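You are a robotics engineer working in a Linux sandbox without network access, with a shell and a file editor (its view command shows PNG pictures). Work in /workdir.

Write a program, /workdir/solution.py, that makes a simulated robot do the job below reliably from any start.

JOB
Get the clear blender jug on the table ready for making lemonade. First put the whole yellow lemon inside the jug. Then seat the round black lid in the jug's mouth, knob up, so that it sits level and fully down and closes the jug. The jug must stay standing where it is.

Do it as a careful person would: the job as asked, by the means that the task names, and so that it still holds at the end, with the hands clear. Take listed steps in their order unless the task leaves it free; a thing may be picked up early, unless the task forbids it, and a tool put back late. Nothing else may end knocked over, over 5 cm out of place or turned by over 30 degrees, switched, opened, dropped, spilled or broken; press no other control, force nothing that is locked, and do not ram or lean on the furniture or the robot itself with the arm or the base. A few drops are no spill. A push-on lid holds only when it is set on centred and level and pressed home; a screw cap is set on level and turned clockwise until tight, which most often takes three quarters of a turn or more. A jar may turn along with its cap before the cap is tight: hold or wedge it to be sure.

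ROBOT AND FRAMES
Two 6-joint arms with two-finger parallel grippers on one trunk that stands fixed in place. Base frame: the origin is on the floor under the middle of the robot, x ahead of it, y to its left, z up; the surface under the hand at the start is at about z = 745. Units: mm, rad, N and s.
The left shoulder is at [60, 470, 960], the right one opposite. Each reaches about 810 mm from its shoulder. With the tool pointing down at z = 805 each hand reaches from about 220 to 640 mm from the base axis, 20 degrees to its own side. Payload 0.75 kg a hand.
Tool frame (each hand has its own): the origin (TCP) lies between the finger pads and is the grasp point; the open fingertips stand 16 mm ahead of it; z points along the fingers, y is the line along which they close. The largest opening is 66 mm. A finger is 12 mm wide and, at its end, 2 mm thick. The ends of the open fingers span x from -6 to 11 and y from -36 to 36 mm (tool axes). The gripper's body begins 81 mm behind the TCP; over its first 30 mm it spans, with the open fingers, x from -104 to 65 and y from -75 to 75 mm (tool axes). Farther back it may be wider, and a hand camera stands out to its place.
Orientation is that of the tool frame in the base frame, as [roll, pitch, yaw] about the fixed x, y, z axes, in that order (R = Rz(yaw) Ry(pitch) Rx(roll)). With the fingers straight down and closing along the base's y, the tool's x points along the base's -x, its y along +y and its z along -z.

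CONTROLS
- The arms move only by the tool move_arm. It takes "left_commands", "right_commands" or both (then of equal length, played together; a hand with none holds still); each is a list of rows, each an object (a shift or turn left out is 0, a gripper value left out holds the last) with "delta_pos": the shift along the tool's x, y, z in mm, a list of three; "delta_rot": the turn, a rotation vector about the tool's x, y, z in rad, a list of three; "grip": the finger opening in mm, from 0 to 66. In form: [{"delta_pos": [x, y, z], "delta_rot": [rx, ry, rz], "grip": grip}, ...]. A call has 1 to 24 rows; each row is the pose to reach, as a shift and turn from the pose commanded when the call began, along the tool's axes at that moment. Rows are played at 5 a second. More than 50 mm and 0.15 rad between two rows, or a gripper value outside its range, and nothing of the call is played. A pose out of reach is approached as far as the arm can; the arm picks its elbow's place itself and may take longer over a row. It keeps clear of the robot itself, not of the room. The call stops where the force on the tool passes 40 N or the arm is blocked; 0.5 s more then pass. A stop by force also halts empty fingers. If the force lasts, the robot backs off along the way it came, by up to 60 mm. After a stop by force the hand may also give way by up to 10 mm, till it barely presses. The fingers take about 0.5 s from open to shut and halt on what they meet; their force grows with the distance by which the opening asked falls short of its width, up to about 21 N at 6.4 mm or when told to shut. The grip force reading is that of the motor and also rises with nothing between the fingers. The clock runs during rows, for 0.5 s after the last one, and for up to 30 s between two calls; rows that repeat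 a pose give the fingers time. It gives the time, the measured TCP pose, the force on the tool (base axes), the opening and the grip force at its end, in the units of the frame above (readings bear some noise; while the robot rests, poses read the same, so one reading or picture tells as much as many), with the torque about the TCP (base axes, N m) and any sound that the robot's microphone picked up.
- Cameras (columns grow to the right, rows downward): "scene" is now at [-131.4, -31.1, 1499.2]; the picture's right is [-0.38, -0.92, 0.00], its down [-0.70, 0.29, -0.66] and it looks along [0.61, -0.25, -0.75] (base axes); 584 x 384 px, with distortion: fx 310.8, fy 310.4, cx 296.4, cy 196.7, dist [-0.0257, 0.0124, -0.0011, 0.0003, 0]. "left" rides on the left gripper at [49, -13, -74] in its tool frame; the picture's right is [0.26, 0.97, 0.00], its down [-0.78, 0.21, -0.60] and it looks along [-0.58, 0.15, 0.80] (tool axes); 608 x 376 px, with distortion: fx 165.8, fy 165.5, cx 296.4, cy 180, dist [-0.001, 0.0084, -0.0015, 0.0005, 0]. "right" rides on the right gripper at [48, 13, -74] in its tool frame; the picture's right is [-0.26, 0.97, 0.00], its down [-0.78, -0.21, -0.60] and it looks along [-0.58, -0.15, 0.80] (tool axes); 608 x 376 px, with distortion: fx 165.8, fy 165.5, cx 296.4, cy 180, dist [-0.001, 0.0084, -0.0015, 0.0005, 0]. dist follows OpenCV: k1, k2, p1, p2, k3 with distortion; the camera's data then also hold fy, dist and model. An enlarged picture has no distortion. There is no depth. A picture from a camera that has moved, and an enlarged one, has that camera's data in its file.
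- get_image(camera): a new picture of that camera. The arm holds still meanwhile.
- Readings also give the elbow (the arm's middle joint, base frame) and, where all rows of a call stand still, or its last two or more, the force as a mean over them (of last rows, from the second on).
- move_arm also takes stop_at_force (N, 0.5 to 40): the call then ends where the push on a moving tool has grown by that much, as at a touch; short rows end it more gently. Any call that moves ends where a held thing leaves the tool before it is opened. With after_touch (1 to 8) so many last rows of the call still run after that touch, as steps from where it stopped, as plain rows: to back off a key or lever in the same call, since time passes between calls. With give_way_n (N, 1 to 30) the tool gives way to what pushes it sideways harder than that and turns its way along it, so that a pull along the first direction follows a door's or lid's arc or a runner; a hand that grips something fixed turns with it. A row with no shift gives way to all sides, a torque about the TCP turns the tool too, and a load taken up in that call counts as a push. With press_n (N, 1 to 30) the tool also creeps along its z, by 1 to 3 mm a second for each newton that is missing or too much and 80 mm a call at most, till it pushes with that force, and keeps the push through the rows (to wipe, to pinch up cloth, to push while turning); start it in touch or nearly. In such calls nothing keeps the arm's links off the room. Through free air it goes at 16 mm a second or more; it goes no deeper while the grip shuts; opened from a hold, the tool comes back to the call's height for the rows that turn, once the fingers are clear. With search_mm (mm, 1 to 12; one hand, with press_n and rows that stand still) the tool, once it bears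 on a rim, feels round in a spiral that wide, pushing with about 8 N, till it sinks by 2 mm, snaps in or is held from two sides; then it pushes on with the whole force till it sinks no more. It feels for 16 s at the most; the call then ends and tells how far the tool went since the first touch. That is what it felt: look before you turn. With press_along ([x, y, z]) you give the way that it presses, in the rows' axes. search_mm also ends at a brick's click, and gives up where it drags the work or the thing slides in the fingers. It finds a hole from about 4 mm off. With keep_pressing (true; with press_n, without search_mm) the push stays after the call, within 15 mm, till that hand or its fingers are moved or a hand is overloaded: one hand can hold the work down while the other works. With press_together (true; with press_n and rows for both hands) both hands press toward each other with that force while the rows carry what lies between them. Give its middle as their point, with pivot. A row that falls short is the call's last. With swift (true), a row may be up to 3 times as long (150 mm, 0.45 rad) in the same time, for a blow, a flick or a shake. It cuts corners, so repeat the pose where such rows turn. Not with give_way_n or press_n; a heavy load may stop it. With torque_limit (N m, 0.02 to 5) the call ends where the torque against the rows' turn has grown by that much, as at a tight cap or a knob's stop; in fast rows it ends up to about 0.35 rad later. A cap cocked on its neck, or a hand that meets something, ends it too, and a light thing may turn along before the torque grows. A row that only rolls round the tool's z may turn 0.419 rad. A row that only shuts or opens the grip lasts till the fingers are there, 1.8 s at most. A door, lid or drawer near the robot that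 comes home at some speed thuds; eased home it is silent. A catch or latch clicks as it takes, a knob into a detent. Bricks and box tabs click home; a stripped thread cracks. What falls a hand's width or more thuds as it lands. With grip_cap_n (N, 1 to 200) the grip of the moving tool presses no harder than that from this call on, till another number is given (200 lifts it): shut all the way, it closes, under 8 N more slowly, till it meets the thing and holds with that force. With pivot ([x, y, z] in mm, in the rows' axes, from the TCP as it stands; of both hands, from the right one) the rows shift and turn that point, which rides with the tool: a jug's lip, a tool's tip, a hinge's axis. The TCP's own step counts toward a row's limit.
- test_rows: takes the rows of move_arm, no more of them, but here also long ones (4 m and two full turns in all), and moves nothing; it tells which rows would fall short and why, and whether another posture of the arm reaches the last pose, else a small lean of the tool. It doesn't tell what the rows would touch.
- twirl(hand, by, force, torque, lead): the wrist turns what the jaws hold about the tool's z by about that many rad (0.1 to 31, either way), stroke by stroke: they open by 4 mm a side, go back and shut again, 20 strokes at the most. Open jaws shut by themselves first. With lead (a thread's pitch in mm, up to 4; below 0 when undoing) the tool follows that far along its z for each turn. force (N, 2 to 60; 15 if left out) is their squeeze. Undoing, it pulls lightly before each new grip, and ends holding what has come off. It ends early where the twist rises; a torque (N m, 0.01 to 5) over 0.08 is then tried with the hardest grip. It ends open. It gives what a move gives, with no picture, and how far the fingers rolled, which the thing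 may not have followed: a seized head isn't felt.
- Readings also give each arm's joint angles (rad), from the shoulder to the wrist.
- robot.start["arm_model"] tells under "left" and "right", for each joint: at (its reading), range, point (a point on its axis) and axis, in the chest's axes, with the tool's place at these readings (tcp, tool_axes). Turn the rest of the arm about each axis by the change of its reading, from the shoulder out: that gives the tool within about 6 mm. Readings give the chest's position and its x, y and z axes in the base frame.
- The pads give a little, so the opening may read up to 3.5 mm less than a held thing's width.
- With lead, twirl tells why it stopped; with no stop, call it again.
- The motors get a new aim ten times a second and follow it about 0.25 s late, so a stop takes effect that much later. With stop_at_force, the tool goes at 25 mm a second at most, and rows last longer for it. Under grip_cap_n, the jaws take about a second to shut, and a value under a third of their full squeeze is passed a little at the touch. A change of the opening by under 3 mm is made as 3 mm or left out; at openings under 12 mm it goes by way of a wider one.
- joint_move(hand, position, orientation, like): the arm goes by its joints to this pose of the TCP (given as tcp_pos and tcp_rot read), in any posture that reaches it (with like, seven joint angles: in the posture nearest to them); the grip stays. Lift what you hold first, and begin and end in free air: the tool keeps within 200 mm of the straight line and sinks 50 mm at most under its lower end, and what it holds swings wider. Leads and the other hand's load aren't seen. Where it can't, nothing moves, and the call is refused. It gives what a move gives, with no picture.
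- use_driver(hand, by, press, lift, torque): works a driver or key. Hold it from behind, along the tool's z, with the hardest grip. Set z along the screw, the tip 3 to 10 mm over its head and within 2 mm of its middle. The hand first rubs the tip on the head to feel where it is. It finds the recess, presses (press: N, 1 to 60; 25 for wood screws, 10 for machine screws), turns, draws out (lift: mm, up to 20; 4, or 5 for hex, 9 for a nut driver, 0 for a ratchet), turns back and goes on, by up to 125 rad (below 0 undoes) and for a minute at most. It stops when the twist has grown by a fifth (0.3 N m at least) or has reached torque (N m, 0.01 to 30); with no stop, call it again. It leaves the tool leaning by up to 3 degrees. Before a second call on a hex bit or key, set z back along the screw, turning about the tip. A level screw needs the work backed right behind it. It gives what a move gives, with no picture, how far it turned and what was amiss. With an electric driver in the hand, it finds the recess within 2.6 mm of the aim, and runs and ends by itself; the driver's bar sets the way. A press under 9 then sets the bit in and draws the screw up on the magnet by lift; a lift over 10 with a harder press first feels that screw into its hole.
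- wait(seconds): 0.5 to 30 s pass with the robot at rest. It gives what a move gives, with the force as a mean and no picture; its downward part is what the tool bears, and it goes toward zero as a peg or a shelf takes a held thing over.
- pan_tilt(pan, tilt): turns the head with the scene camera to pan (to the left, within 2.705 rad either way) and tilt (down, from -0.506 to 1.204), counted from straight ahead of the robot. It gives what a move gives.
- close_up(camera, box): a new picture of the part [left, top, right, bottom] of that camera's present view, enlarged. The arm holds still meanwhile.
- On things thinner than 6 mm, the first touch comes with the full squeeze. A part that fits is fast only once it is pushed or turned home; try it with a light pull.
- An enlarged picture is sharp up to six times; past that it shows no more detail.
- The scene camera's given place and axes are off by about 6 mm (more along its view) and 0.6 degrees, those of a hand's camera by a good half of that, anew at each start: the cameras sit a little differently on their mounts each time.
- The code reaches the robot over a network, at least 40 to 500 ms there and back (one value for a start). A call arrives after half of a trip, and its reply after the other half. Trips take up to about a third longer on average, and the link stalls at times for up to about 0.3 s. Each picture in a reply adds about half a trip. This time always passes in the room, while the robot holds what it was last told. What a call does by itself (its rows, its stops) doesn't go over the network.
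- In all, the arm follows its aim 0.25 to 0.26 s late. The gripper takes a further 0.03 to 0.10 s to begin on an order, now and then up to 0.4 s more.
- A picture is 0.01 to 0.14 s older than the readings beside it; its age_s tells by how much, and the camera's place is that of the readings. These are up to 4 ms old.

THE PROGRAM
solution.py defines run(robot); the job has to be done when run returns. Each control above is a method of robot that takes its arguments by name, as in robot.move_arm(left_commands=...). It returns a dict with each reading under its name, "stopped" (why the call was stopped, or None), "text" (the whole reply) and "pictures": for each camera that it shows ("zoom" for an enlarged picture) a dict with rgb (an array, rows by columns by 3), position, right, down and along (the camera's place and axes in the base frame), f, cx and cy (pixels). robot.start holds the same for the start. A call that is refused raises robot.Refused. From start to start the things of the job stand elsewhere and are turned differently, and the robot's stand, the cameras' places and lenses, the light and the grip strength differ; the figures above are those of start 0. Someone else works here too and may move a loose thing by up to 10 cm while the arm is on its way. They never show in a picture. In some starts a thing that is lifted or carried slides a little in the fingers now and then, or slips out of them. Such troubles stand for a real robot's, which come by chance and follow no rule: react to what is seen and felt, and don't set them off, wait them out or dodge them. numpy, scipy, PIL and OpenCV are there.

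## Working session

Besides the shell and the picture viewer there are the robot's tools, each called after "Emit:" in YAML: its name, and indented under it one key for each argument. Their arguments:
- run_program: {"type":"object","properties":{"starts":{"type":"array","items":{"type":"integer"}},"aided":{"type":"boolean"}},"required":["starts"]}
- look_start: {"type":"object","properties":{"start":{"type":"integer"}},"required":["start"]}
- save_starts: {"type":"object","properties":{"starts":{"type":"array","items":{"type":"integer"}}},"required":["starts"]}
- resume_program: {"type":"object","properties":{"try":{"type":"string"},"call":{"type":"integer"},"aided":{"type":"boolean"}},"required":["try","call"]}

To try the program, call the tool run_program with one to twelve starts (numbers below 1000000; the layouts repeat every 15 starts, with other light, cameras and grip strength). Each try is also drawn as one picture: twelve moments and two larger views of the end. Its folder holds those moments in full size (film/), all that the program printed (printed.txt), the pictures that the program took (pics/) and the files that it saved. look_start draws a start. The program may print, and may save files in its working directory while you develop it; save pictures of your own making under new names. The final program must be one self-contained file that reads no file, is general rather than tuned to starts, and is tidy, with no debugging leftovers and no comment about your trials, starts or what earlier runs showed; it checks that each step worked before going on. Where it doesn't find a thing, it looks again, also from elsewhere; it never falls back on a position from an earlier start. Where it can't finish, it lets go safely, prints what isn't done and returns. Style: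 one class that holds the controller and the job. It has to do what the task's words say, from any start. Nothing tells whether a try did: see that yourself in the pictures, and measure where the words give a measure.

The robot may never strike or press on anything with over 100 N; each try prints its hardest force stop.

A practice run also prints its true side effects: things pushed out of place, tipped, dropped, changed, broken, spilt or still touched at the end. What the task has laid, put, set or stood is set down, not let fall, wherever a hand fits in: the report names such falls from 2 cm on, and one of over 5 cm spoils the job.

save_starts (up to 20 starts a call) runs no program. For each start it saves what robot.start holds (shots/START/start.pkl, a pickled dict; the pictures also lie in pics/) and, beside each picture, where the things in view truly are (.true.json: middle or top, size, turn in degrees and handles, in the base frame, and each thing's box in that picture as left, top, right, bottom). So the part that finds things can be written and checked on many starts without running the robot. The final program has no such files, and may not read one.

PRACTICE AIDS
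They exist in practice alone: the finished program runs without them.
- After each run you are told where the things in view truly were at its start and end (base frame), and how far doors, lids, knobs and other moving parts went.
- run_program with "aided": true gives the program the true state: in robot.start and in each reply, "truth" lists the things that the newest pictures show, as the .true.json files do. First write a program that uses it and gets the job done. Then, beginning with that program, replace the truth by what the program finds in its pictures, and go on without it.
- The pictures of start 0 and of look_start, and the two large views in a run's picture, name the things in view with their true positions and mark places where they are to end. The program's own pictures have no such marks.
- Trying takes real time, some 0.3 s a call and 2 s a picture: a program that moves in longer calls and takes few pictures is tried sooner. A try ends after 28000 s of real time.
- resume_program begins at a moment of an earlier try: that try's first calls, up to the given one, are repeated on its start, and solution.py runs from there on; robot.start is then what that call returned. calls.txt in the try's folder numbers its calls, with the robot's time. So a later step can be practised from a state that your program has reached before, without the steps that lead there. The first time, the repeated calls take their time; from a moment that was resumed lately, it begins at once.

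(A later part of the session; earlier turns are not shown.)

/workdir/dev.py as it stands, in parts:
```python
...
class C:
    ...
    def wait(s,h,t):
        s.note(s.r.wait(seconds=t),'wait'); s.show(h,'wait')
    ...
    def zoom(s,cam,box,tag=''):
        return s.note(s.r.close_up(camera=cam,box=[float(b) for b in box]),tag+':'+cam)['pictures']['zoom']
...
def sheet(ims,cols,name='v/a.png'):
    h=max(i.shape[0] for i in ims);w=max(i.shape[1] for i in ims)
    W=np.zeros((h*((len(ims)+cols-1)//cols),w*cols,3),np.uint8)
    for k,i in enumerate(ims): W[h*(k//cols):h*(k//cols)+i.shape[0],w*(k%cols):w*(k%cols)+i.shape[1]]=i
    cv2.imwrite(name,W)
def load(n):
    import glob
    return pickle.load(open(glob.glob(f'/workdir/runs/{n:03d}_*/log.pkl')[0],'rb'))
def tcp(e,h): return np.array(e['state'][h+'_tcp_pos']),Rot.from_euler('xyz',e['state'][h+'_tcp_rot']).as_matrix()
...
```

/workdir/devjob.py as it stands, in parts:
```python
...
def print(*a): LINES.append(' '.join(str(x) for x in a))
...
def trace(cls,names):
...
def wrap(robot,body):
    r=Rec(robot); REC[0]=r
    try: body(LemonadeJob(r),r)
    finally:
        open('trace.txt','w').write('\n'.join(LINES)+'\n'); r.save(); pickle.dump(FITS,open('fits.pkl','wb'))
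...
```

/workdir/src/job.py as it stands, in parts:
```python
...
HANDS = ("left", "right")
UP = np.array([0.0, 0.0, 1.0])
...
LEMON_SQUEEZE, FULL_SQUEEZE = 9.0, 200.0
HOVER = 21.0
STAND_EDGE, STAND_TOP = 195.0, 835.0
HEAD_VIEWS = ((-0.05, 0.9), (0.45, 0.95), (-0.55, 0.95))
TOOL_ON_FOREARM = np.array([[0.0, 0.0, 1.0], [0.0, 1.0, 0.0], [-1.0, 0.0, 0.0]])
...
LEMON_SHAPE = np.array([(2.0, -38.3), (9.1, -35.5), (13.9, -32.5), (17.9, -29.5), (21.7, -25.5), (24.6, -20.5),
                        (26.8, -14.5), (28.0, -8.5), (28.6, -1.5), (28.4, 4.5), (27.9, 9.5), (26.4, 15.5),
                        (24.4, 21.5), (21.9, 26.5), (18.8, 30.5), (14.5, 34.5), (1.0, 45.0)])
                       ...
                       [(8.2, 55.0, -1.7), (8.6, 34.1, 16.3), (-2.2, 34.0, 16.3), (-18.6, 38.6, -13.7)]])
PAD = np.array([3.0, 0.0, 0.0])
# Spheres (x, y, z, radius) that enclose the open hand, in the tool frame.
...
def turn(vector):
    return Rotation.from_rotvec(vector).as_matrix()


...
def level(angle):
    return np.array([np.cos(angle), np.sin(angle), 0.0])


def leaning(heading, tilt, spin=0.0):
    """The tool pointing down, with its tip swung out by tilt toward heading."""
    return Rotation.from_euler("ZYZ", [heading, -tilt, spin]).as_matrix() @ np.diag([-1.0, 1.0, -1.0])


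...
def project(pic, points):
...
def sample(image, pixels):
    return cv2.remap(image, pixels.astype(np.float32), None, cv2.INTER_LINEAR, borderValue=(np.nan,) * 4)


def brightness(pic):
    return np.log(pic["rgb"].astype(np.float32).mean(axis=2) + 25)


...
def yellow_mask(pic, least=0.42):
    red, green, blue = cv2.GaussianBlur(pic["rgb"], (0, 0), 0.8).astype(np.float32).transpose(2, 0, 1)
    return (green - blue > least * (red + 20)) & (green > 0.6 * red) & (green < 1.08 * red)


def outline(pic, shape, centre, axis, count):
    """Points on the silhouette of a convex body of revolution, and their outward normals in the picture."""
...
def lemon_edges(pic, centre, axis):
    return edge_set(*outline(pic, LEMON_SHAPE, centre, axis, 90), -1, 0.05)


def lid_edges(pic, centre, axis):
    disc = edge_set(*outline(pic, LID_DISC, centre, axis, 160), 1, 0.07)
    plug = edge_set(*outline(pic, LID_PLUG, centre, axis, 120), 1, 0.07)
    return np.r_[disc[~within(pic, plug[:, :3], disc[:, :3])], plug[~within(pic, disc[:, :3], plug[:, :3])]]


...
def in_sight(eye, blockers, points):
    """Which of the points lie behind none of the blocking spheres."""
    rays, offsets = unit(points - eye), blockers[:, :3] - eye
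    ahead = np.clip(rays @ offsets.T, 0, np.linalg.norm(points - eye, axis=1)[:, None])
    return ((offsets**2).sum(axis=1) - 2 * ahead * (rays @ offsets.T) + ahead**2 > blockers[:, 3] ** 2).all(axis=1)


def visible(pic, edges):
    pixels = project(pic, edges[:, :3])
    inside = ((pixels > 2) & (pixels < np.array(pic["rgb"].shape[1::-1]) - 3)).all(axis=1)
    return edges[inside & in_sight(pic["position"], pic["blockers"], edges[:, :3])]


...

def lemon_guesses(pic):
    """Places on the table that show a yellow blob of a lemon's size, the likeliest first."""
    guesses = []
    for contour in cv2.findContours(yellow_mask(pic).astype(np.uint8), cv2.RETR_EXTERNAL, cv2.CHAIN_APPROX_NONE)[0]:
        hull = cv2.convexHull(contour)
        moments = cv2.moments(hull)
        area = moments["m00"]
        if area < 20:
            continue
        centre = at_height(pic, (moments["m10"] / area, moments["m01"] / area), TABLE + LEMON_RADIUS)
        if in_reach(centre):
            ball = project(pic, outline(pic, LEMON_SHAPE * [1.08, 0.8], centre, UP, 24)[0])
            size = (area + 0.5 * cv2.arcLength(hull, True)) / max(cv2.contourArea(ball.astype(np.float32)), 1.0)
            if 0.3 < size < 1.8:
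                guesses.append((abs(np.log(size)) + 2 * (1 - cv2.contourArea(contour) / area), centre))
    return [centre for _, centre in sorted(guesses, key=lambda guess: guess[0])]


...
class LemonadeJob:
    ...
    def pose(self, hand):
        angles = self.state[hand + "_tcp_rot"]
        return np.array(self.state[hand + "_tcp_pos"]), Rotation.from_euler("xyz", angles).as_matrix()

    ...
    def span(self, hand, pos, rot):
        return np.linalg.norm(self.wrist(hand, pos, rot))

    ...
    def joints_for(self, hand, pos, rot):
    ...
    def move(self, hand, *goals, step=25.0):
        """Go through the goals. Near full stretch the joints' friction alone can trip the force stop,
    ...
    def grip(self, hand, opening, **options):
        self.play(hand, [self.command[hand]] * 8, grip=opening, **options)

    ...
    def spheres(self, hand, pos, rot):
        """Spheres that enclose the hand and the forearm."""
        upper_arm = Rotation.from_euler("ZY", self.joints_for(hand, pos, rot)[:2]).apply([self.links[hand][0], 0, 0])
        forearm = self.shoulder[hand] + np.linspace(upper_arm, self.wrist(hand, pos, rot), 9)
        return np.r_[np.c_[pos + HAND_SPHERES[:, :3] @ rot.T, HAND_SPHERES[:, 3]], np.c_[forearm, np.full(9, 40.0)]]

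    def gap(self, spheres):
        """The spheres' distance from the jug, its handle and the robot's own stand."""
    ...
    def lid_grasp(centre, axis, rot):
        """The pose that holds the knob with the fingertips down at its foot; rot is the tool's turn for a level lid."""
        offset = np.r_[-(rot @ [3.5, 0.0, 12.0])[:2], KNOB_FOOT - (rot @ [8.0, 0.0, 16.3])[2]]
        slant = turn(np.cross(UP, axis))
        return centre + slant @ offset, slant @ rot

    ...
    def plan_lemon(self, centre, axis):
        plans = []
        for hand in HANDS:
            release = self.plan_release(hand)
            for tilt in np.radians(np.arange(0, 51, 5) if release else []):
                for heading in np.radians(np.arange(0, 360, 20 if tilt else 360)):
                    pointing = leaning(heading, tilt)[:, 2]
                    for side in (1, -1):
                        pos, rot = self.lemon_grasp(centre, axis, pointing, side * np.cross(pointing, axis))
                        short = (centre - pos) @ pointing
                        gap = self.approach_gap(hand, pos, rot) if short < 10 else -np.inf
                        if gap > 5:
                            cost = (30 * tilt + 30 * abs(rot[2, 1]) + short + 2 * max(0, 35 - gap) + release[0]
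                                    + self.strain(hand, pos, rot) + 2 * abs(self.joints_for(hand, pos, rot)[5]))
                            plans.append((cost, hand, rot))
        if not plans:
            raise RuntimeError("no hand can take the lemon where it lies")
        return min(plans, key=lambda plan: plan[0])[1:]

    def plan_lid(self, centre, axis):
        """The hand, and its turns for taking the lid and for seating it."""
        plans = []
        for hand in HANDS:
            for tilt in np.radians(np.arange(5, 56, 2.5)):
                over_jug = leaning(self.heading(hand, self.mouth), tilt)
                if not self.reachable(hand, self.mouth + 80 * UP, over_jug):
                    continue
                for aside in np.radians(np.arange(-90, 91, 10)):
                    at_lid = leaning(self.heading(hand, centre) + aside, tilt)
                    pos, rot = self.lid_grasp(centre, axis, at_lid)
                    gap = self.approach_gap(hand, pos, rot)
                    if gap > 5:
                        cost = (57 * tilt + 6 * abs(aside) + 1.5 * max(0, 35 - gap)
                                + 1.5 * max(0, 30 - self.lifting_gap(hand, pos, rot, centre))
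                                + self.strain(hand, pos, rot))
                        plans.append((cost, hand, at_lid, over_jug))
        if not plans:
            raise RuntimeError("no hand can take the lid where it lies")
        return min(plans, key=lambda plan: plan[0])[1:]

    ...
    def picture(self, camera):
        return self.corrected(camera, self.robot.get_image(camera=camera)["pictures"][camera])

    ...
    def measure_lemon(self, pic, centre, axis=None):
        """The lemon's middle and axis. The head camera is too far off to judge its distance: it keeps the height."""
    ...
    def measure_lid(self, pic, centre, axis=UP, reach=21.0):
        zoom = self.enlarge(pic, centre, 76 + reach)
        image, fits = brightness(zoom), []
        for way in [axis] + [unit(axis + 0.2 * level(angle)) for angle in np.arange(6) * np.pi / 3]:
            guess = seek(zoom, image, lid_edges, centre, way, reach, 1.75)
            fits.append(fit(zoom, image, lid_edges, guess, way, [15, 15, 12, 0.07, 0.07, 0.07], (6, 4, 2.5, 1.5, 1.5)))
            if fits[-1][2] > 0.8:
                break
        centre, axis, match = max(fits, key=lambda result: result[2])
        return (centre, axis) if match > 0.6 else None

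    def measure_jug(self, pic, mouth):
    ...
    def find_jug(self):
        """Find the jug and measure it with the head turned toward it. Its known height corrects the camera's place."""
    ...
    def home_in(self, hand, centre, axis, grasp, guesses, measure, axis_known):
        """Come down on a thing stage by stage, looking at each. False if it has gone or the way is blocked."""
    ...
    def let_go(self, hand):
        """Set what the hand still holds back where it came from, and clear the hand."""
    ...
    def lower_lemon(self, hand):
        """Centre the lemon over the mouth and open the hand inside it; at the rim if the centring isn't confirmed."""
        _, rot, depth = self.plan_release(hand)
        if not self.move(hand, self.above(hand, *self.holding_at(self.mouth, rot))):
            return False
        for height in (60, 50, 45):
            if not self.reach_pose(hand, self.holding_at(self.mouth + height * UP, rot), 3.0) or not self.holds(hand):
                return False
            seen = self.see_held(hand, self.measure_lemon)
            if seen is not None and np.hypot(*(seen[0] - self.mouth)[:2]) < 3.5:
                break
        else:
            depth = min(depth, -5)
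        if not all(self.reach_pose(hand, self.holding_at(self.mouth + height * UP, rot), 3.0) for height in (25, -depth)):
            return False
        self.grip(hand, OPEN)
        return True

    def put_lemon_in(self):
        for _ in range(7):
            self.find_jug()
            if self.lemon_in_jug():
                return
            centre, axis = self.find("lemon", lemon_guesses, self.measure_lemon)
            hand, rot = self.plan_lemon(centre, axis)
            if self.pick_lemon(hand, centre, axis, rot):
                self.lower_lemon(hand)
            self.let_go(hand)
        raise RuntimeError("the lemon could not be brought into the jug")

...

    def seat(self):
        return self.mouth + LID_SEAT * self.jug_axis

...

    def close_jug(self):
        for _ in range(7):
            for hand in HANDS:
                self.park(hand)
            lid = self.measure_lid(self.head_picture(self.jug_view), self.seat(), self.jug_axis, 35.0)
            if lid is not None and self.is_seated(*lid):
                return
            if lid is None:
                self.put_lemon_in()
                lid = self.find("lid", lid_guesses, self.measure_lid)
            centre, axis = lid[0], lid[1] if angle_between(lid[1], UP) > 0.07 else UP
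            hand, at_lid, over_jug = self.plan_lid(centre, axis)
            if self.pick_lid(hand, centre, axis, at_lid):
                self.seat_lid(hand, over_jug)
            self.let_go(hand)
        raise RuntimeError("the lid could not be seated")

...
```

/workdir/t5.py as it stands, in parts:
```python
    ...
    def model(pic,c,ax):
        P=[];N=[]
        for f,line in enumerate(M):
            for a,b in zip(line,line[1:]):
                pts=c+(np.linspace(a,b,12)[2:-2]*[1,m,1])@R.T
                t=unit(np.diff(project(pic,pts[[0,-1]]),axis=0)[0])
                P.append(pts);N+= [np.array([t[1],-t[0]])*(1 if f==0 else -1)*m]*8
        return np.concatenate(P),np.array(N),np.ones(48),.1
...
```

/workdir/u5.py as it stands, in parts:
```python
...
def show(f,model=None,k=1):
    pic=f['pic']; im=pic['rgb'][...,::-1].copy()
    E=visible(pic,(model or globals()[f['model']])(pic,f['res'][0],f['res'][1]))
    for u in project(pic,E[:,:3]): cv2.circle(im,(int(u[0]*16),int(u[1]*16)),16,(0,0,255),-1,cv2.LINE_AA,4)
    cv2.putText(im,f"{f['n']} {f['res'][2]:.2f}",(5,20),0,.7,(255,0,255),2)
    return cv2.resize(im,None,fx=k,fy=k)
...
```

```bash
cd /workdir && grep -h "TRUE" runs/0{09,10}_*/trace.txt >/dev/null; python3 - <<'E'
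import glob,pickle,numpy as np
for d in sorted(glob.glob('runs/00[6-9]_*')+glob.glob('runs/010_*')):
    try: L=pickle.load(open(d+'/log.pkl','rb'))
    except Exception as e: continue
    last={}; out=[]
    for e in L:
        for n in('lemon','blender lid','blender jug'):
            t=e['T'].get(n)
            if not t: continue
            c=np.array(t['centre'])
            if n in last and c[2]<790+(100 if 'jug' in n else 0) and last[n][2]<790+(100 if 'jug' in n else 0) and np.linalg.norm(c-last[n])>15: out.append(f"{n} {last[n][:2]}->{c[:2]} d{np.linalg.norm(c-last[n]):.0f} t={e['state']['clock']:.0f}")
            last[n]=c
    print(d,out)
E
```

```text
runs/006_start3 []
runs/007_start2 []
runs/008_start0 ['blender lid [544. -64.]->[ 535. -156.] d92 t=86']
runs/008_start1 ['blender lid [542. -58.]->[476. -87.] d72 t=119']
runs/008_start2 []
runs/009_start10 []
runs/009_start11 []
runs/009_start12 []
runs/009_start13 []
runs/009_start14 ['lemon [584.  55.]->[577.  61.] d17 t=127', 'lemon [571.  65.]->[566.  72.] d17 t=221', 'blender lid [ 613. -235.]->[ 652. -197.] d54 t=339']
runs/009_start3 []
runs/009_start4 []
runs/009_start5 ['blender lid [625. -67.]->[687. -57.] d63 t=115']
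runs/009_start6 ['blender lid [ 693. -185.]->[ 652. -136.] d64 t=116']
runs/009_start7 []
runs/009_start8 []
runs/009_start9 []
runs/010_start10 []
runs/010_start11 []
runs/010_start12 []
runs/010_start13 []
runs/010_start14 ['blender lid [ 587. -247.]->[ 663. -265.] d78 t=204']
runs/010_start6 ['blender lid [ 693. -185.]->[ 740. -135.] d69 t=132', 'blender lid [ 740. -135.]->[ 756. -117.] d24 t=132']
runs/010_start7 []
runs/010_start9 []
```

```bash
cd /workdir && python3 - <<'E'
from dev import *
L=pickle.load(open('runs/010_start7/log.pkl','rb'))
ims=[]
idx=[i for i,e in enumerate(L) if e['call']=='close_up' and e['kw']['camera']!='scene']
print(idx)
for i in idx[-7:][::2]:
    p=L[i]['pictures']['zoom']; ims.append((255*(p['rgb'][:,:,::-1]/255.)**.5).astype(np.uint8))
sheet(ims,2)
E
```

```text
[19, 20, 23, 26, 31, 34, 37, 84, 85, 88, 91, 95, 99, 102]
```

View /workdir/v/a.png

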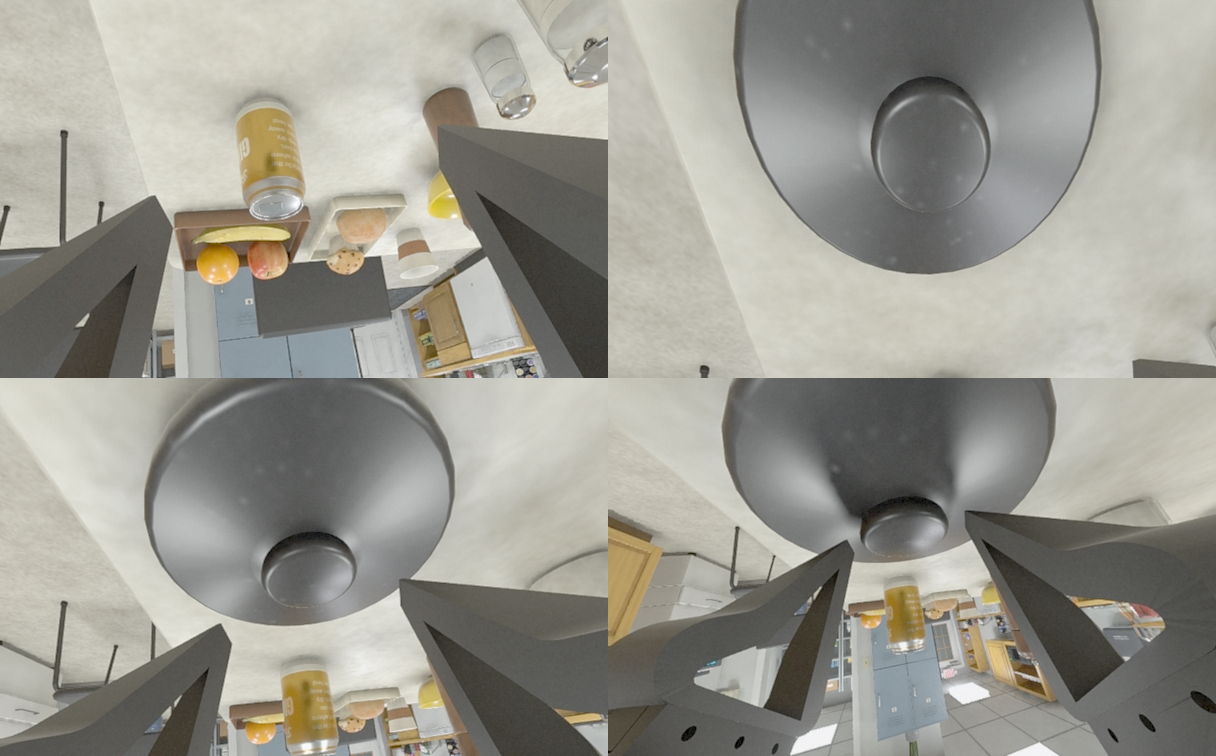

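```bash
cd /workdir && cat u5.py | head -40; grep -n "measure_lemon (scene) -> None" runs/010_*/trace.txt | cut -c1-200; sed -n 110,125p runs/010_start6/calls.txt
```

```text
import sys,glob,pickle; sys.path[:0]=['src']
from dev import sheet,tcp,SH
from job import *
def show(f,model=None,k=1):
    pic=f['pic']; im=pic['rgb'][...,::-1].copy()
    E=visible(pic,(model or globals()[f['model']])(pic,f['res'][0],f['res'][1]))
    for u in project(pic,E[:,:3]): cv2.circle(im,(int(u[0]*16),int(u[1]*16)),16,(0,0,255),-1,cv2.LINE_AA,4)
    cv2.putText(im,f"{f['n']} {f['res'][2]:.2f}",(5,20),0,.7,(255,0,255),2)
    return cv2.resize(im,None,fx=k,fy=k)
if __name__=='__main__':
    ims=[]
    for s,n in((13,2),(7,4)):
        ims+=[show(f,k=.7) for f in pickle.load(open(f'runs/009_start{s}/fits.pkl','rb')) if f['model']=='rim_edges'][:n]
    sheet(ims,3)
runs/010_start10/trace.txt:19:[49] measure_lemon (scene) -> None match 0.98 TRUE [379.0, -48.0, 996.0] y-89.0 t6
runs/010_start10/trace.txt:21:[53] measure_lemon (scene) -> None match 0.93 TRUE [381.0, -47.0, 991.0] y-89.0 t6
runs/010_start12/trace.txt:18:[48] measure_lemon (scene) -> None match 0.88 TRUE [328.0, -42.0, 1021.0] y92.0 t23
runs/010_start12/trace.txt:20:[52] measure_lemon (scene) -> None match 0.88 TRUE [332.0, -44.0, 1008.0] y92.0 t23
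runs/010_start12/trace.txt:22:[55] measure_lemon (scene) -> None match 0.88 TRUE [330.0, -44.0, 1005.0] y92.0 t23
runs/010_start14/trace.txt:19:[48] measure_lemon (scene) -> None match 0.86 TRUE [389.0, -77.0, 990.0] y-82.0 t47
110 154.7 s pan_tilt
111 155.1 s get_image
112 155.8 s close_up
113 156.5 s get_image
114 158.2 s pan_tilt
115 158.7 s get_image
116 159.4 s close_up
```

```bash
cd /workdir && python3 - <<'E'
from u5 import *
ims=[]
for s,n in((10,49),(12,48),(14,48)):
    F=[f for f in pickle.load(open(f'runs/010_start{s}/fits.pkl','rb')) if f['n']==n]
    f=max(F,key=lambda f:f['res'][2]); zoom=f['pic']; seen,axis,_=f['res']
    core = np.concatenate(np.linspace(seen, outline(zoom, LEMON_SHAPE * 0.8, seen, axis, 16)[0], 4))
    v=in_sight(zoom["position"], zoom["blockers"], core)
    im=show(f); m=yellow_mask(zoom)
    y=np.nan_to_num(sample(m.astype(np.float32), project(zoom, core[None])))[0]
    print(v.sum(),y[v].mean() if v.any() else None,y.mean(), len(visible(zoom,lemon_edges(zoom,seen,axis))))
    for u,k in zip(project(zoom,core),v): cv2.circle(im,(int(u[0]),int(u[1])),3,(0,255,0) if k else (255,0,0),-1)
    ims+=[im,np.dstack([m]*3).astype(np.uint8)*255]
sheet([cv2.resize(i,None,fx=.8,fy=.8) for i in ims],2)
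E
```

```text
40 0.475 0.32214355 40
42 0.45586866 0.34603882 41
45 0.4486545 0.40049744 49
```

View /workdir/v/a.png

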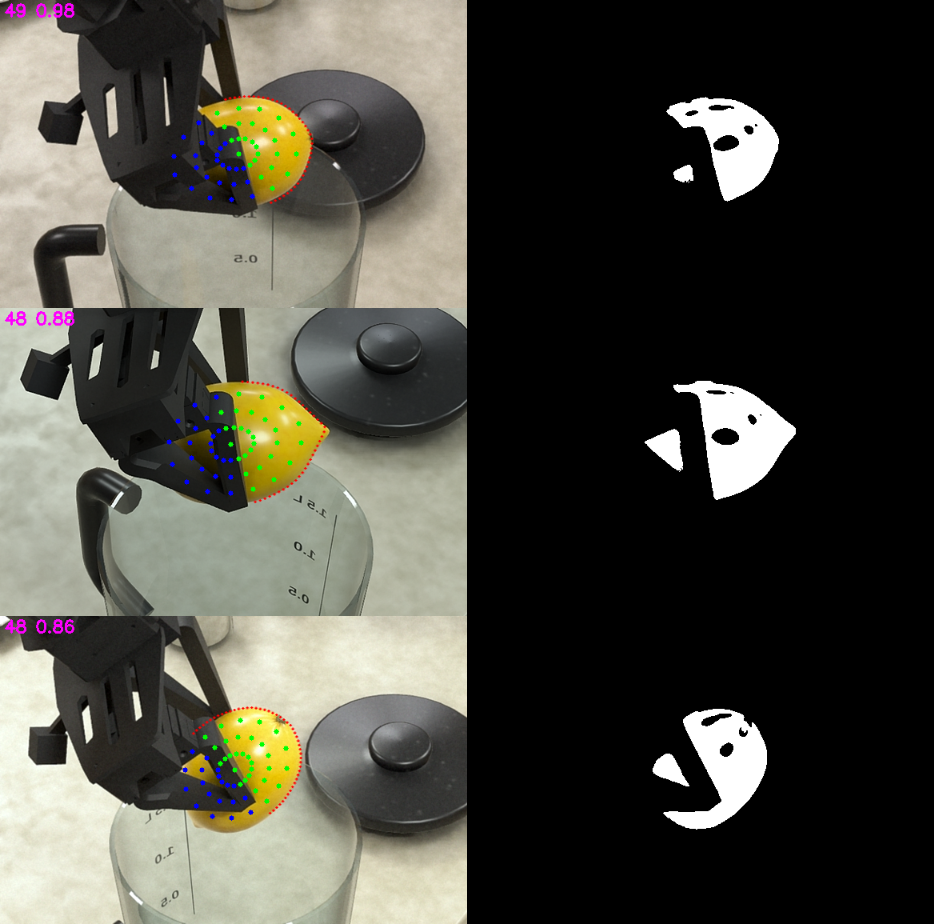

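```bash
cd /workdir && python3 - <<'E'
from u5 import *
import collections
res=collections.defaultdict(list)
for d in sorted(glob.glob('runs/009_*')+glob.glob('runs/010_*')):
    F=[f for f in pickle.load(open(d+'/fits.pkl','rb')) if f['model']=='lid_edges']
    L=pickle.load(open(d+'/log.pkl','rb'))
    for n in sorted({f['n'] for f in F}):
        f=max([f for f in F if f['n']==n],key=lambda f:f['res'][2]); z=f['pic']; c,a,m=f['res']
        true=np.linalg.norm(np.array(L[n]['T']['blender lid']['centre'])-c)<35
        im=brightness(z)
        E=visible(z,lid_edges(z,c,a))
        if len(E)<5: continue
        P=E[:,:3]
        ins,out=[sample(im,project(z,(c+k*(P-c))[None]))[0] for k in(0.8,1.12)]
        con=np.nanmedian(out-ins)
        res[(z['camera']=='scene',bool(true))].append((round(float(con),2),round(float(m),2),d[5:],n))
for k,v in res.items():
    v.sort(); print(k,len(v),v[:6] if k[1] else v[-8:]); print('   by match',sorted(v,key=lambda x:x[1])[:5] if k[1] else sorted(v,key=lambda x:x[1])[-5:])
E
```

```text
(True, False) 26 [(0.08, 0.46, '009_start8', 57), (0.08, 0.49, '009_start7', 224), (0.08, 0.52, '010_start7', 69), (0.11, 0.46, '009_start14', 236), (0.11, 0.53, '010_start12', 74), (0.21, 0.43, '009_start4', 66), (0.26, 0.28, '010_start10', 72), (0.41, 0.32, '009_start6', 98)]
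   by match [(0.07, 0.48, '009_start9', 109), (0.06, 0.49, '010_start13', 73), (0.08, 0.49, '009_start7', 224), (0.08, 0.52, '010_start7', 69), (0.11, 0.53, '010_start12', 74)]
(True, True) 132 [(0.42, 0.81, '009_start9', 119), (0.43, 0.71, '009_start13', 76), (0.44, 0.91, '009_start4', 76), (0.46, 0.83, '009_start6', 74), (0.46, 0.85, '010_start6', 84), (0.47, 0.73, '009_start11', 68)]
   by match [(0.43, 0.71, '009_start13', 76), (0.47, 0.73, '009_start11', 68), (1.11, 0.74, '009_start11', 102), (1.04, 0.76, '009_start9', 151), (0.51, 0.79, '009_start6', 108)]
(False, True) 141 [(0.36, 0.94, '009_start6', 83), (0.37, 0.93, '010_start6', 94), (0.37, 0.98, '010_start7', 88), (0.38, 0.98, '010_start13', 91), (0.38, 1.0, '009_start13', 83), (0.41, 0.99, '009_start7', 241)]
   by match [(0.68, 0.72, '009_start5', 129), (0.56, 0.75, '009_start8', 81), (0.48, 0.81, '009_start13', 91), (0.74, 0.82, '009_start11', 84), (0.72, 0.83, '010_start10', 91)]
(False, False) 5 [(0.05, 0.12, '009_start6', 92), (0.05, 0.13, '010_start14', 145), (0.09, 0.1, '009_start14', 230), (0.21, 0.2, '009_start5', 90), (0.25, 0.2, '010_start6', 98)]
   by match [(0.09, 0.1, '009_start14', 230), (0.05, 0.12, '009_start6', 92), (0.05, 0.13, '010_start14', 145), (0.21, 0.2, '009_start5', 90), (0.25, 0.2, '010_start6', 98)]
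```

```bash
cd /workdir && cp src/job.py src/job_v3.py && python3 - <<'E'
s=open('src/job.py').read()
def rep(a,b):
    global s
    assert s.count(a)==1,(s.count(a),a); s=s.replace(a,b)
rep("""        core = np.concatenate(np.linspace(seen, outline(zoom, LEMON_SHAPE * 0.8, seen, axis, 16)[0], 4))
        core = core[in_sight(zoom["position"], zoom["blockers"], core)]
        yellow = np.nan_to_num(sample(yellow_mask(zoom).astype(np.float32), project(zoom, core[None]))) if len(core) else [0]
        if match < 0.5 or np.mean(yellow) < 0.5:
            return None
""","""        if match < 0.5 or inside_edges(zoom, yellow_mask(zoom), lemon_edges, seen, axis, 0.75) < 0.5:
            return None
""")
rep("""        return (centre, axis) if match > 0.6 else None
""","""        disc, around = (inside_edges(zoom, image, lid_edges, centre, axis, scale) for scale in (0.8, 1.12))
        return (centre, axis) if match > 0.58 and around - disc > 0.2 else None
""")
rep('''def lemon_guesses(pic):''','''def inside_edges(pic, image, model, centre, axis, scale):
    """The picture's median value along the model's visible edges, scaled about its centre."""
    points = centre + scale * (visible(pic, model(pic, centre, axis))[:, :3] - centre)
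    values = sample(image.astype(np.float32), project(pic, points[None])) if len(points) else np.array([np.nan])
    return np.nanmedian(values) if np.isfinite(values).any() else 0.0


def lemon_guesses(pic):''')
rep('''        """The hand, and its turns for taking the lid and for seating it."""''','''        """The hand, and its turns for taking the lid and for seating it. None if no hand gets at the knob."""''')
rep('''        if not plans:
            raise RuntimeError("no hand can take the lid where it lies")
        return min(plans, key=lambda plan: plan[0])[1:]
''','''        return min(plans, key=lambda plan: plan[0])[1:] if plans else None
''')
rep('''    def seat(self):
''','''    def draw_lid_nearer(self, centre):
        """Slide a lid whose knob is out of reach over the table, with the shut fingertips on its near side."""
        hand = min(HANDS, key=lambda side: np.linalg.norm(centre - self.shoulder[side]))
        distance, heading = np.hypot(*(centre - self.shoulder[hand])[:2]), self.heading(hand, centre)
        rot = leaning(heading, np.interp(distance, (720, 790), (0.66, 0.9)))
        offset = 9 * UP - 45 * level(heading) - rot @ FINGER_END
        if not 700 < distance < 810 or self.gap(self.spheres(hand, centre + offset - 70 * level(heading), rot)) < 10:
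            raise RuntimeError("no hand can take the lid where it lies")
        if self.home_in(hand, centre, UP, lambda c, _: (c + offset, rot), lid_guesses, self.measure_lid, axis_known=True):
            self.grip(hand, 0.0)
            pos, rot = self.pose(hand)
            pos, upright = pos - 15 * UP, turn(0.2 * level(heading + np.pi / 2)) @ rot
            end = pos + (rot - upright) @ FINGER_END - (distance - 670) * level(heading)
            self.move(hand, (pos, rot), (end, upright), (end + 30 * UP, upright), step=5.0)
        self.let_go(hand)

    def seat(self):
''')
rep('''            hand, at_lid, over_jug = self.plan_lid(centre, axis)
''','''            plan = self.plan_lid(centre, axis)
            if plan is None:
                self.draw_lid_nearer(centre)
                continue
            hand, at_lid, over_jug = plan
''')
rep("PAD = np.array([3.0, 0.0, 0.0])","PAD, FINGER_END = np.array([3.0, 0.0, 0.0]), np.array([8.0, 0.0, 16.3])")
rep("KNOB_FOOT - (rot @ [8.0, 0.0, 16.3])[2]","KNOB_FOOT - (rot @ FINGER_END)[2]")
rep('''        for height in (60, 50, 45):
''','''        pos, turned = self.pose(hand)
        seen = self.measure_lemon(self.picture(hand), pos + turned @ self.hold[0], turned @ self.hold[1])
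        if seen is not None:
            self.hold = turned.T @ (seen[0] - pos) * [1, 0, 1], turned.T @ seen[1]
        for height in (60, 50, 45):
''')
rep("""    def close_jug(self):
        for _ in range(7):""","""    def close_jug(self):
        for _ in range(ATTEMPTS):""")
rep("""    def put_lemon_in(self):
        for _ in range(7):""","""    def put_lemon_in(self):
        for _ in range(ATTEMPTS):""")
rep("HOVER = 21.0\n","HOVER = 21.0\nATTEMPTS = 12\n")
open('src/job.py','w').write(s)
E
cat > solution.py <<'E'
import sys; sys.path[:0]=['/workdir']
from devjob import *
trace(LemonadeJob,['draw_lid_nearer','follow'])
def run(robot): wrap(robot,body)
def body(c,r):
    r.start['pictures']
    c.find_jug()
    c.close_jug()
    r.tag='end'; r.get_image(camera='scene')
E
python3 - <<'E'
import pickle
L=pickle.load(open('/workdir/runs/010_start6/log.pkl','rb'))
print([ (i,e['call']) for i,e in enumerate(L)][100:])
print(L[115].keys())
E
```

```text
[(100, 'move_arm'), (101, 'move_arm'), (102, 'move_arm'), (103, 'move_arm'), (104, 'pan_tilt'), (105, 'get_image'), (106, 'close_up'), (107, 'pan_tilt'), (108, 'get_image'), (109, 'close_up'), (110, 'pan_tilt'), (111, 'get_image'), (112, 'close_up'), (113, 'get_image'), (114, 'pan_tilt'), (115, 'get_image'), (116, 'close_up')]
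dict_keys(['stopped', 'text', 'taken', 'pictures', 'call', 'kw', 'tag', 'n', 'T', 'state'])
```

```bash
cd /workdir && cat >> devjob.py <<'E'
def resumed(robot,tryname):
    """make robot.start look like a fresh start"""
    s=dict(pickle.load(open(f'/workdir/runs/{tryname}/log.pkl','rb'))[0]); s.update(robot.wait(seconds=0.5)); s.update(robot.get_image(camera='scene'))
    class P:
        start=s; Refused=robot.Refused
        def __getattr__(self,n): return getattr(robot,n)
    return P()
_follow=LemonadeJob.follow
VERB=[False]
def follow(s,hand,goal,step):
    r=_follow(s,hand,goal,step)
    if VERB[0]: print('   follow',goal[0],'->',s.pose(hand)[0],'span %.0f'%s.span(hand,*s.pose(hand)),'bend %.2f'%s.joints_for(hand,*s.pose(hand))[4],'F',s.state[hand+'_contact_force'])
    return r
LemonadeJob.follow=follow
E
cat > solution.py <<'E'
import sys; sys.path[:0]=['/workdir']
from devjob import *
trace(LemonadeJob,['draw_lid_nearer'])
def run(robot): wrap(resumed(robot,'010_start6'),body)
def body(c,r):
    c.find_jug()
    VERB[0]=True
    c.close_jug()
    r.tag='end'; r.get_image(camera='scene')
E
```

```text
(no output)
```

Emit:
resume_program:
  try: "010_start6"
  call: 113
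  aided: true

```text
start 6: the program ran to its end; ended at 516 s after 240 calls; force stops 0; side effects: none; picture: runs/011_start6/film.png
truly, at the start (base frame, mm): lemon middle [318.0, 13.0, 773.0], turned 10.0 degrees; blender jug middle [361.0, -139.0, 848.0], turned -163.0 degrees; blender lid middle [693.0, -185.0, 764.0], turned -16.0 degrees; empty cherry can middle [430.0, 450.0, 806.0], turned -40.0 degrees; label maker clear key middle [338.0, 355.0, 774.0], slid to -0.0 (shut 0.0, open 2.0); label maker a key middle [382.0, 365.0, 774.0], slid to -0.0 (shut 0.0, open 2.0); label maker q key middle [402.0, 375.0, 774.0], slid to -0.0 (shut 0.0, open 2.0); label maker z key middle [362.0, 345.0, 774.0], slid to -0.0 (shut 0.0, open 2.0); label maker s key middle [382.0, 345.0, 774.0], slid to -0.0 (shut 0.0, open 2.0); label maker w key middle [402.0, 355.0, 774.0], slid to -0.0 (shut 0.0, open 2.0); label maker x key middle [362.0, 325.0, 774.0], slid to -0.0 (shut 0.0, open 2.0); label maker d key middle [382.0, 325.0, 774.0], slid to -0.0 (shut 0.0, open 2.0); label maker e key middle [402.0, 335.0, 774.0], slid to -0.0 (shut 0.0, open 2.0); label maker c key middle [362.0, 305.0, 774.0], slid to -0.0 (shut 0.0, open 2.0); label maker f key middle [382.0, 305.0, 774.0], slid to -0.0 (shut 0.0, open 2.0); label maker r key middle [402.0, 315.0, 774.0], slid to -0.0 (shut 0.0, open 2.0)
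truly, at the end (base frame, mm): lemon middle [396.0, -156.0, 802.0], turned 41.0 degrees; blender jug middle [361.0, -139.0, 848.0], turned -163.0 degrees; blender lid middle [385.0, -130.0, 957.0], turned -4.0 degrees; empty cherry can middle [430.0, 450.0, 806.0], turned -40.0 degrees; label maker clear key middle [338.0, 355.0, 774.0], slid to -0.0 (shut 0.0, open 2.0); label maker a key middle [382.0, 365.0, 774.0], slid to -0.0 (shut 0.0, open 2.0); label maker q key middle [402.0, 375.0, 774.0], slid to -0.0 (shut 0.0, open 2.0); label maker z key middle [362.0, 345.0, 774.0], slid to -0.0 (shut 0.0, open 2.0); label maker s key middle [382.0, 345.0, 774.0], slid to -0.0 (shut 0.0, open 2.0); label maker w key middle [402.0, 355.0, 774.0], slid to -0.0 (shut 0.0, open 2.0); label maker x key middle [362.0, 325.0, 774.0], slid to -0.0 (shut 0.0, open 2.0); label maker d key middle [382.0, 325.0, 774.0], slid to -0.0 (shut 0.0, open 2.0); label maker e key middle [402.0, 335.0, 774.0], slid to -0.0 (shut 0.0, open 2.0); label maker c key middle [362.0, 305.0, 774.0], slid to -0.0 (shut 0.0, open 2.0); label maker r key middle [402.0, 315.0, 774.0], slid to -0.0 (shut 0.0, open 2.0); label maker f key middle [382.0, 305.0, 774.0], slid to -0.0 (shut 0.0, open 2.0)
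truly, parts that move: label maker clear key slides from 0 (shut) to 2 (open) mm: -0 at the start, -0 to -0 on the way, -0 at the end; label maker a key slides from 0 (shut) to 2 (open) mm: -0 at the start, -0 to -0 on the way, -0 at the end; label maker q key slides from 0 (shut) to 2 (open) mm: -0 at the start, -0 to -0 on the way, -0 at the end; label maker z key slides from 0 (shut) to 2 (open) mm: -0 at the start, -0 to -0 on the way, -0 at the end; label maker s key slides from 0 (shut) to 2 (open) mm: -0 at the start, -0 to -0 on the way, -0 at the end; label maker w key slides from 0 (shut) to 2 (open) mm: -0 at the start, -0 to -0 on the way, -0 at the end; label maker x key slides from 0 (shut) to 2 (open) mm: -0 at the start, -0 to -0 on the way, -0 at the end; label maker d key slides from 0 (shut) to 2 (open) mm: -0 at the start, -0 to -0 on the way, -0 at the end
```

```bash
cd /workdir && cut -c1-190 runs/011_start6/trace.txt | grep -v "calibrate" | awk '/draw_lid|close_on|home_in|plan_lid|scene|STOP/ || NR<50' | head -90
```

```text
[3] measure_jug (scene) -> ([ 367.9 -124.9  965.1] [0.001 0.002 1.   ] 3.40) match 0.55 0.66 TRUE [361.0, -139.0, 848.0] y-163.0 t0
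[6] measure_jug (scene) -> ([ 367.3 -123.8  964.6] [0.001 0.002 1.   ] 3.46) match 0.55 0.66 TRUE [361.0, -139.0, 848.0] y-163.0 t0
[8] measure_lid (scene) -> None match 0.38 TRUE [756.0, -117.0, 764.0] y-15.0 t0
[11] measure_jug (scene) -> ([ 381.3 -127.7  950.7] [0.001 0.002 1.   ] 3.40) match 0.59 0.71 TRUE [361.0, -139.0, 848.0] y-163.0 t0
[14] measure_jug (scene) -> ([ 380.7 -126.6  950. ] [0.001 0.002 1.   ] 3.46) match 0.60 0.65 TRUE [361.0, -139.0, 848.0] y-163.0 t0
[15] lemon_in_jug () -> True
[18] measure_lid (scene) -> ([ 750.2 -109.8  767.1] [-0.008  0.004  1.   ]) match 0.93 TRUE [756.0, -117.0, 764.0] y-15.0 t0
[18] plan_lid ([ 750.2 -109.8  767.1]) -> None
   follow [ 328.6 -451.5 1147.9] -> [ 328.3 -451.8 1148. ] span 470 bend 1.83 F [7.9, 0.5, 3.5]
   follow [ 656.9 -158.5 1030. ] -> [ 654.3 -160.  1031. ] span 558 bend 0.68 F [-21.3, -11.3, -4.5]
[24] measure_lid (right) -> ([ 758.9 -109.6  766.2] [ 0.026 -0.029  0.999]) match 0.98 TRUE [756.0, -117.0, 764.0] y-15.0 t0
   follow [ 668.4 -166.4  934.3] -> [ 668.7 -163.7  942. ] span 541 bend 0.44 F [3.7, 2.9, 5.4]
[28] measure_lid (right) -> ([ 761.3 -114.3  766.7] [ 0.008 -0.031  0.999]) match 0.94 TRUE [756.0, -117.0, 764.0] y-15.0 t0
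   follow [ 670.7 -167.6  838. ] -> [ 672.6 -170.1  841.1] span 531 bend 0.23 F [3.8, 1.4, 5.5]
[32] measure_lid (right) -> ([ 764.2 -119.2  765.6] [ 0.006 -0.029  1.   ]) match 0.91 TRUE [756.0, -117.0, 764.0] y-15.0 t0
   follow [ 688.5 -161.1  820.8] -> [ 686.4 -162.2  816.3] span 548 bend 0.25 F [-22.9, -9.4, 4.3]
   follow [ 688.5 -161.1  820.8] -> [ 687.7 -162.1  819.2] span 549 bend 0.27 F [-22.8, -8.2, 5.2]
   follow [ 688.5 -161.1  820.8] -> [ 689.  -161.9  820.5] span 549 bend 0.26 F [-12.0, -5.7, 5.2]
[38] measure_lid (right) -> ([ 764.8 -118.9  765.8] [ 0.005 -0.03   1.   ]) match 0.85 TRUE [756.0, -117.0, 764.0] y-15.0 t0
   follow [ 704.3 -153.   805.7] -> [ 704.5 -155.3  805.8] span 566 bend 0.30 F [-25.6, -11.2, 5.8]
   follow [ 704.3 -153.   805.7] -> [ 705.4 -154.5  804.4] span 567 bend 0.30 F [-24.8, -10.7, 5.5]
   follow [ 704.3 -153.   805.7] -> [ 703.8 -153.1  803.8] span 568 bend 0.32 F [-5.5, -2.1, -5.7]
[44] measure_lid (right) -> ([ 764.5 -118.7  765.3] [ 0.006 -0.03   1.   ]) match 0.78 TRUE [756.0, -117.0, 764.0] y-15.0 t0
   follow [ 718.6 -144.2  791.1] -> [ 718.5 -144.8  792.9] span 584 bend 0.37 F [-29.4, -13.8, 5.5]
[48] measure_lid (right) -> ([ 764.2 -118.6  765.7] [ 0.005 -0.03   1.   ]) match 0.76 TRUE [756.0, -117.0, 764.0] y-15.0 t0
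[48] home_in (right) -> True
   follow [ 718.6 -142.5  777. ] -> [ 722.2 -140.9  787.9] span 587 bend 0.36 F [-24.9, -11.4, 10.2]
   follow [ 625.4 -191.2  778.1] -> [ 623.9 -189.2  768.7] span 509 bend 0.27 F [12.5, 7.2, -9.1]
   follow [ 625.4 -191.2  808.1] -> [ 624.4 -189.   804.8] span 508 bend 0.33 F [14.9, 7.5, -9.3]
   follow [ 586.6 -211.2  860.4] -> [ 586.9 -210.1  860.6] span 467 bend 0.33 F [16.2, 7.3, -7.1]
   follow [ 586.6 -211.2 1030. ] -> [ 584.2 -210.4 1025.7] span 515 bend 0.81 F [-1.5, -1.4, -9.2]
[55] withdraw (right) -> True op 65.9 at [ 584.2 -210.4 1025.7]
[55] let_go (right) -> None op 65.9 at [ 584.2 -210.4 1025.7]
[55] draw_lid_nearer ([ 750.2 -109.8  767.1]) -> None
   follow [ 584.2 -210.4 1030. ] -> [ 583.4 -210.9 1027.1] span 516 bend 0.82 F [2.3, -1.1, -8.0]
   follow [ 330. -450. 1145.] -> [ 329.  -447.4 1151.1] span 473 bend 1.84 F [5.7, 1.7, 0.9]
[60] measure_lid (scene) -> None match 0.38 TRUE [755.0, -117.0, 764.0] y-15.0 t0
[63] measure_jug (scene) -> ([ 381.3 -127.6  950.6] [0.001 0.001 1.   ] 3.40) match 0.57 0.68 TRUE [361.0, -139.0, 848.0] y-163.0 t0
[66] measure_jug (scene) -> ([ 380.7 -126.7  950. ] [0.001 0.002 1.   ] 3.46) match 0.59 0.67 TRUE [361.0, -139.0, 848.0] y-163.0 t0
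[67] lemon_in_jug () -> True
[70] measure_lid (scene) -> ([ 748.9 -110.4  767.2] [-0.008  0.004  1.   ]) match 0.94 TRUE [755.0, -117.0, 764.0] y-15.0 t0
[70] plan_lid ([ 748.9 -110.4  767.2]) -> None
   follow [ 328.2 -448.  1152. ] -> [ 327.8 -447.6 1152.2] span 473 bend 1.85 F [6.1, 1.2, -0.3]
   follow [ 665.6 -170.5 1030. ] -> [ 665.3 -173.8 1028.6] span 561 bend 0.70 F [-15.5, -7.7, -1.7]
[76] measure_lid (right) -> ([ 757.4 -110.4  767.2] [ 0.023 -0.031  0.999]) match 0.98 TRUE [755.0, -117.0, 764.0] y-15.0 t0
   follow [ 667.  -167.   934.5] -> [ 669.1 -166.8  940.6] span 540 bend 0.44 F [-1.8, -1.7, 4.6]
[80] measure_lid (right) -> ([ 759.6 -115.2  766.7] [ 0.009 -0.031  0.999]) match 0.91 TRUE [755.0, -117.0, 764.0] y-15.0 t0
   follow [ 669.  -168.4  838.2] -> [ 669.4 -169.4  839.2] span 529 bend 0.22 F [-4.0, -2.2, 4.9]
[84] measure_lid (right) -> ([ 762.7 -120.1  766. ] [ 0.006 -0.028  1.   ]) match 0.94 TRUE [755.0, -117.0, 764.0] y-15.0 t0
[99] home_in (right) -> True
[106] draw_lid_nearer ([ 748.9 -110.4  767.2]) -> None
[111] measure_lid (scene) -> None match 0.36 TRUE [747.0, -121.0, 764.0] y-15.0 t0
[114] measure_jug (scene) -> ([ 381.3 -127.6  950.6] [0.001 0.002 1.   ] 3.40) match 0.57 0.68 TRUE [361.0, -139.0, 848.0] y-163.0 t0
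[117] measure_jug (scene) -> ([ 380.9 -126.7  949.9] [0.001 0.002 1.   ] 3.40) match 0.59 0.66 TRUE [361.0, -139.0, 848.0] y-163.0 t0
[121] measure_lid (scene) -> ([ 742.  -113.6  766.6] [-0.009  0.003  1.   ]) match 0.92 TRUE [747.0, -121.0, 764.0] y-15.0 t0
[121] plan_lid ([ 742.  -113.6  766.6]) -> None
[150] home_in (right) -> True
[157] draw_lid_nearer ([ 742.  -113.6  766.6]) -> None
[162] measure_lid (scene) -> None match 0.42 TRUE [697.0, -146.0, 764.0] y-14.0 t0
[165] measure_jug (scene) -> ([ 381.4 -127.7  950.4] [0.001 0.002 1.   ] 3.40) match 0.55 0.67 TRUE [361.0, -139.0, 848.0] y-163.0 t0
[168] measure_jug (scene) -> ([ 380.6 -126.6  950.4] [0.001 0.002 1.   ] 3.40) match 0.57 0.67 TRUE [361.0, -139.0, 848.0] y-163.0 t0
[172] measure_lid (scene) -> ([ 691.9 -139.1  766.8] [-0.009  0.002  1.   ]) match 0.87 TRUE [697.0, -146.0, 764.0] y-14.0 t0
[172] plan_lid ([ 691.9 -139.1  766.8]) -> (right R R)
[199] home_in (right) -> True
[200] close_on (right) -> True op 50.2 at [ 699.4 -150.   790.2]
[206] measure_lid (scene) -> ([ 383.8 -128.2 1007.9] [-0.03   0.027  0.999]) match 0.95 TRUE [387.0, -133.0, 1007.0] y-5.0 t2
[214] measure_lid (scene) -> ([ 381.1 -127.4  977.8] [0.003 0.008 1.   ]) match 0.98 TRUE [384.0, -133.0, 977.0] y-4.0 t1
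[222] measure_lid (scene) -> ([ 381.2 -126.4  957.8] [-0.007  0.004  1.   ]) match 0.96 TRUE [384.0, -131.0, 957.0] y-4.0 t0
[226] measure_lid (scene) -> ([ 383.  -124.4  957.8] [-0.006  0.003  1.   ]) match 0.96 TRUE [386.0, -129.0, 957.0] y-4.0 t0
[237] measure_lid (scene) -> ([ 382.9 -124.5  957.5] [-0.008  0.002  1.   ]) match 0.99 TRUE [385.0, -130.0, 957.0] y-4.0 t0
```

```bash
cd /workdir && grep -A4 "home_in" runs/011_start6/trace.txt | cut -c1-150 | head -20; python3 - <<'E'
from dev import *
L=pickle.load(open('runs/011_start6/log.pkl','rb'))
for i in (48,49,50,51,99,100,101,102,150,151,152,153):
    e=L[i]; p,R=tcp(e,'right'); print(i,e['call'],len(e['kw'].get('right_commands',[])),p,'tilt %.0f'%np.degrees(np.arccos(-R[2,2])),e['state']['right_contact_force'],e['state']['right_opening'],e['state']['clock'])
E
ls runs/011_start6/film
```

```text
[48] home_in (right) -> True
   follow [ 718.6 -142.5  777. ] -> [ 722.2 -140.9  787.9] span 587 bend 0.36 F [-24.9, -11.4, 10.2]
   follow [ 625.4 -191.2  778.1] -> [ 623.9 -189.2  768.7] span 509 bend 0.27 F [12.5, 7.2, -9.1]
   follow [ 625.4 -191.2  808.1] -> [ 624.4 -189.   804.8] span 508 bend 0.33 F [14.9, 7.5, -9.3]
   follow [ 586.6 -211.2  860.4] -> [ 586.9 -210.1  860.6] span 467 bend 0.33 F [16.2, 7.3, -7.1]
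--
[99] home_in (right) -> True
   follow [ 716.4 -144.7  774.9] -> [ 720.8 -143.2  787.8] span 585 bend 0.35 F [-22.0, -10.1, 10.9]
   follow [ 624.5 -192.7  776. ] -> [ 623.2 -191.   766.6] span 509 bend 0.27 F [17.8, 8.9, -10.5]
   follow [ 624.5 -192.7  806. ] -> [ 622.5 -191.5  801.2] span 507 bend 0.34 F [14.1, 6.7, -8.9]
   follow [ 585.2 -212.9  857.2] -> [ 585.5 -210.5  857.5] span 467 bend 0.33 F [15.9, 8.8, -8.0]
--
[150] home_in (right) -> True
   follow [ 710.5 -147.2  776.6] -> [ 714.5 -145.6  788.1] span 582 bend 0.37 F [-21.6, -9.9, 10.1]
   follow [ 625.4 -191.7  777.6] -> [ 624.2 -190.8  768.6] span 513 bend 0.32 F [19.0, 8.3, -10.8]
   follow [ 625.4 -191.7  807.6] -> [ 624.6 -189.7  804.4] span 512 bend 0.38 F [16.3, 9.8, -8.5]
   follow [ 589.  -211.9  861.2] -> [ 588.8 -210.3  860.9] span 475 bend 0.39 F [17.4, 9.0, -7.0]
--
[199] home_in (right) -> True
[200] close_on (right) -> True op 50.2 at [ 699.4 -150.   790.2]
48 close_up 0 [ 718.5 -144.8  792.9] tilt 50 [-29.4, -13.8, 5.5] 65.9 212.9
49 move_arm 8 [ 718.6 -142.5  792. ] tilt 50 [-5.5, -3.1, 3.6] 0.0 221.6
50 move_arm 6 [ 722.2 -140.9  787.9] tilt 51 [-24.9, -11.4, 10.2] 0.0 223.8
51 move_arm 24 [ 623.9 -189.2  768.7] tilt 38 [12.5, 7.2, -9.1] 0.0 229.6
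99 close_up 0 [ 717.2 -146.5  791.1] tilt 49 [-19.0, -9.3, 5.0] 65.9 293.6
100 move_arm 8 [ 716.4 -144.7  789.9] tilt 49 [-15.9, -7.6, 4.2] 0.0 302.0
101 move_arm 6 [ 720.8 -143.2  787.8] tilt 51 [-22.0, -10.1, 10.9] 0.0 304.1
102 move_arm 24 [ 623.2 -191.   766.6] tilt 37 [17.8, 8.9, -10.5] 0.0 310.0
150 close_up 0 [ 709.9 -149.2  791.8] tilt 48 [-27.0, -13.8, 5.4] 65.6 373.9
151 move_arm 8 [ 710.5 -147.2  791.6] tilt 48 [-3.6, -1.8, 2.9] 0.0 382.5
152 move_arm 6 [ 714.5 -145.6  788.1] tilt 49 [-21.6, -9.9, 10.1] 0.0 384.7
153 move_arm 23 [ 624.2 -190.8  768.6] tilt 36 [19.0, 8.3, -10.8] 0.0 390.3
00_0s.png
01_47s.png
02_97s.png
03_161s.png
04_195s.png
05_257s.png
06_334s.png
07_383s.png
08_415s.png
09_467s.png
10_492s.png
11_516s.png
```

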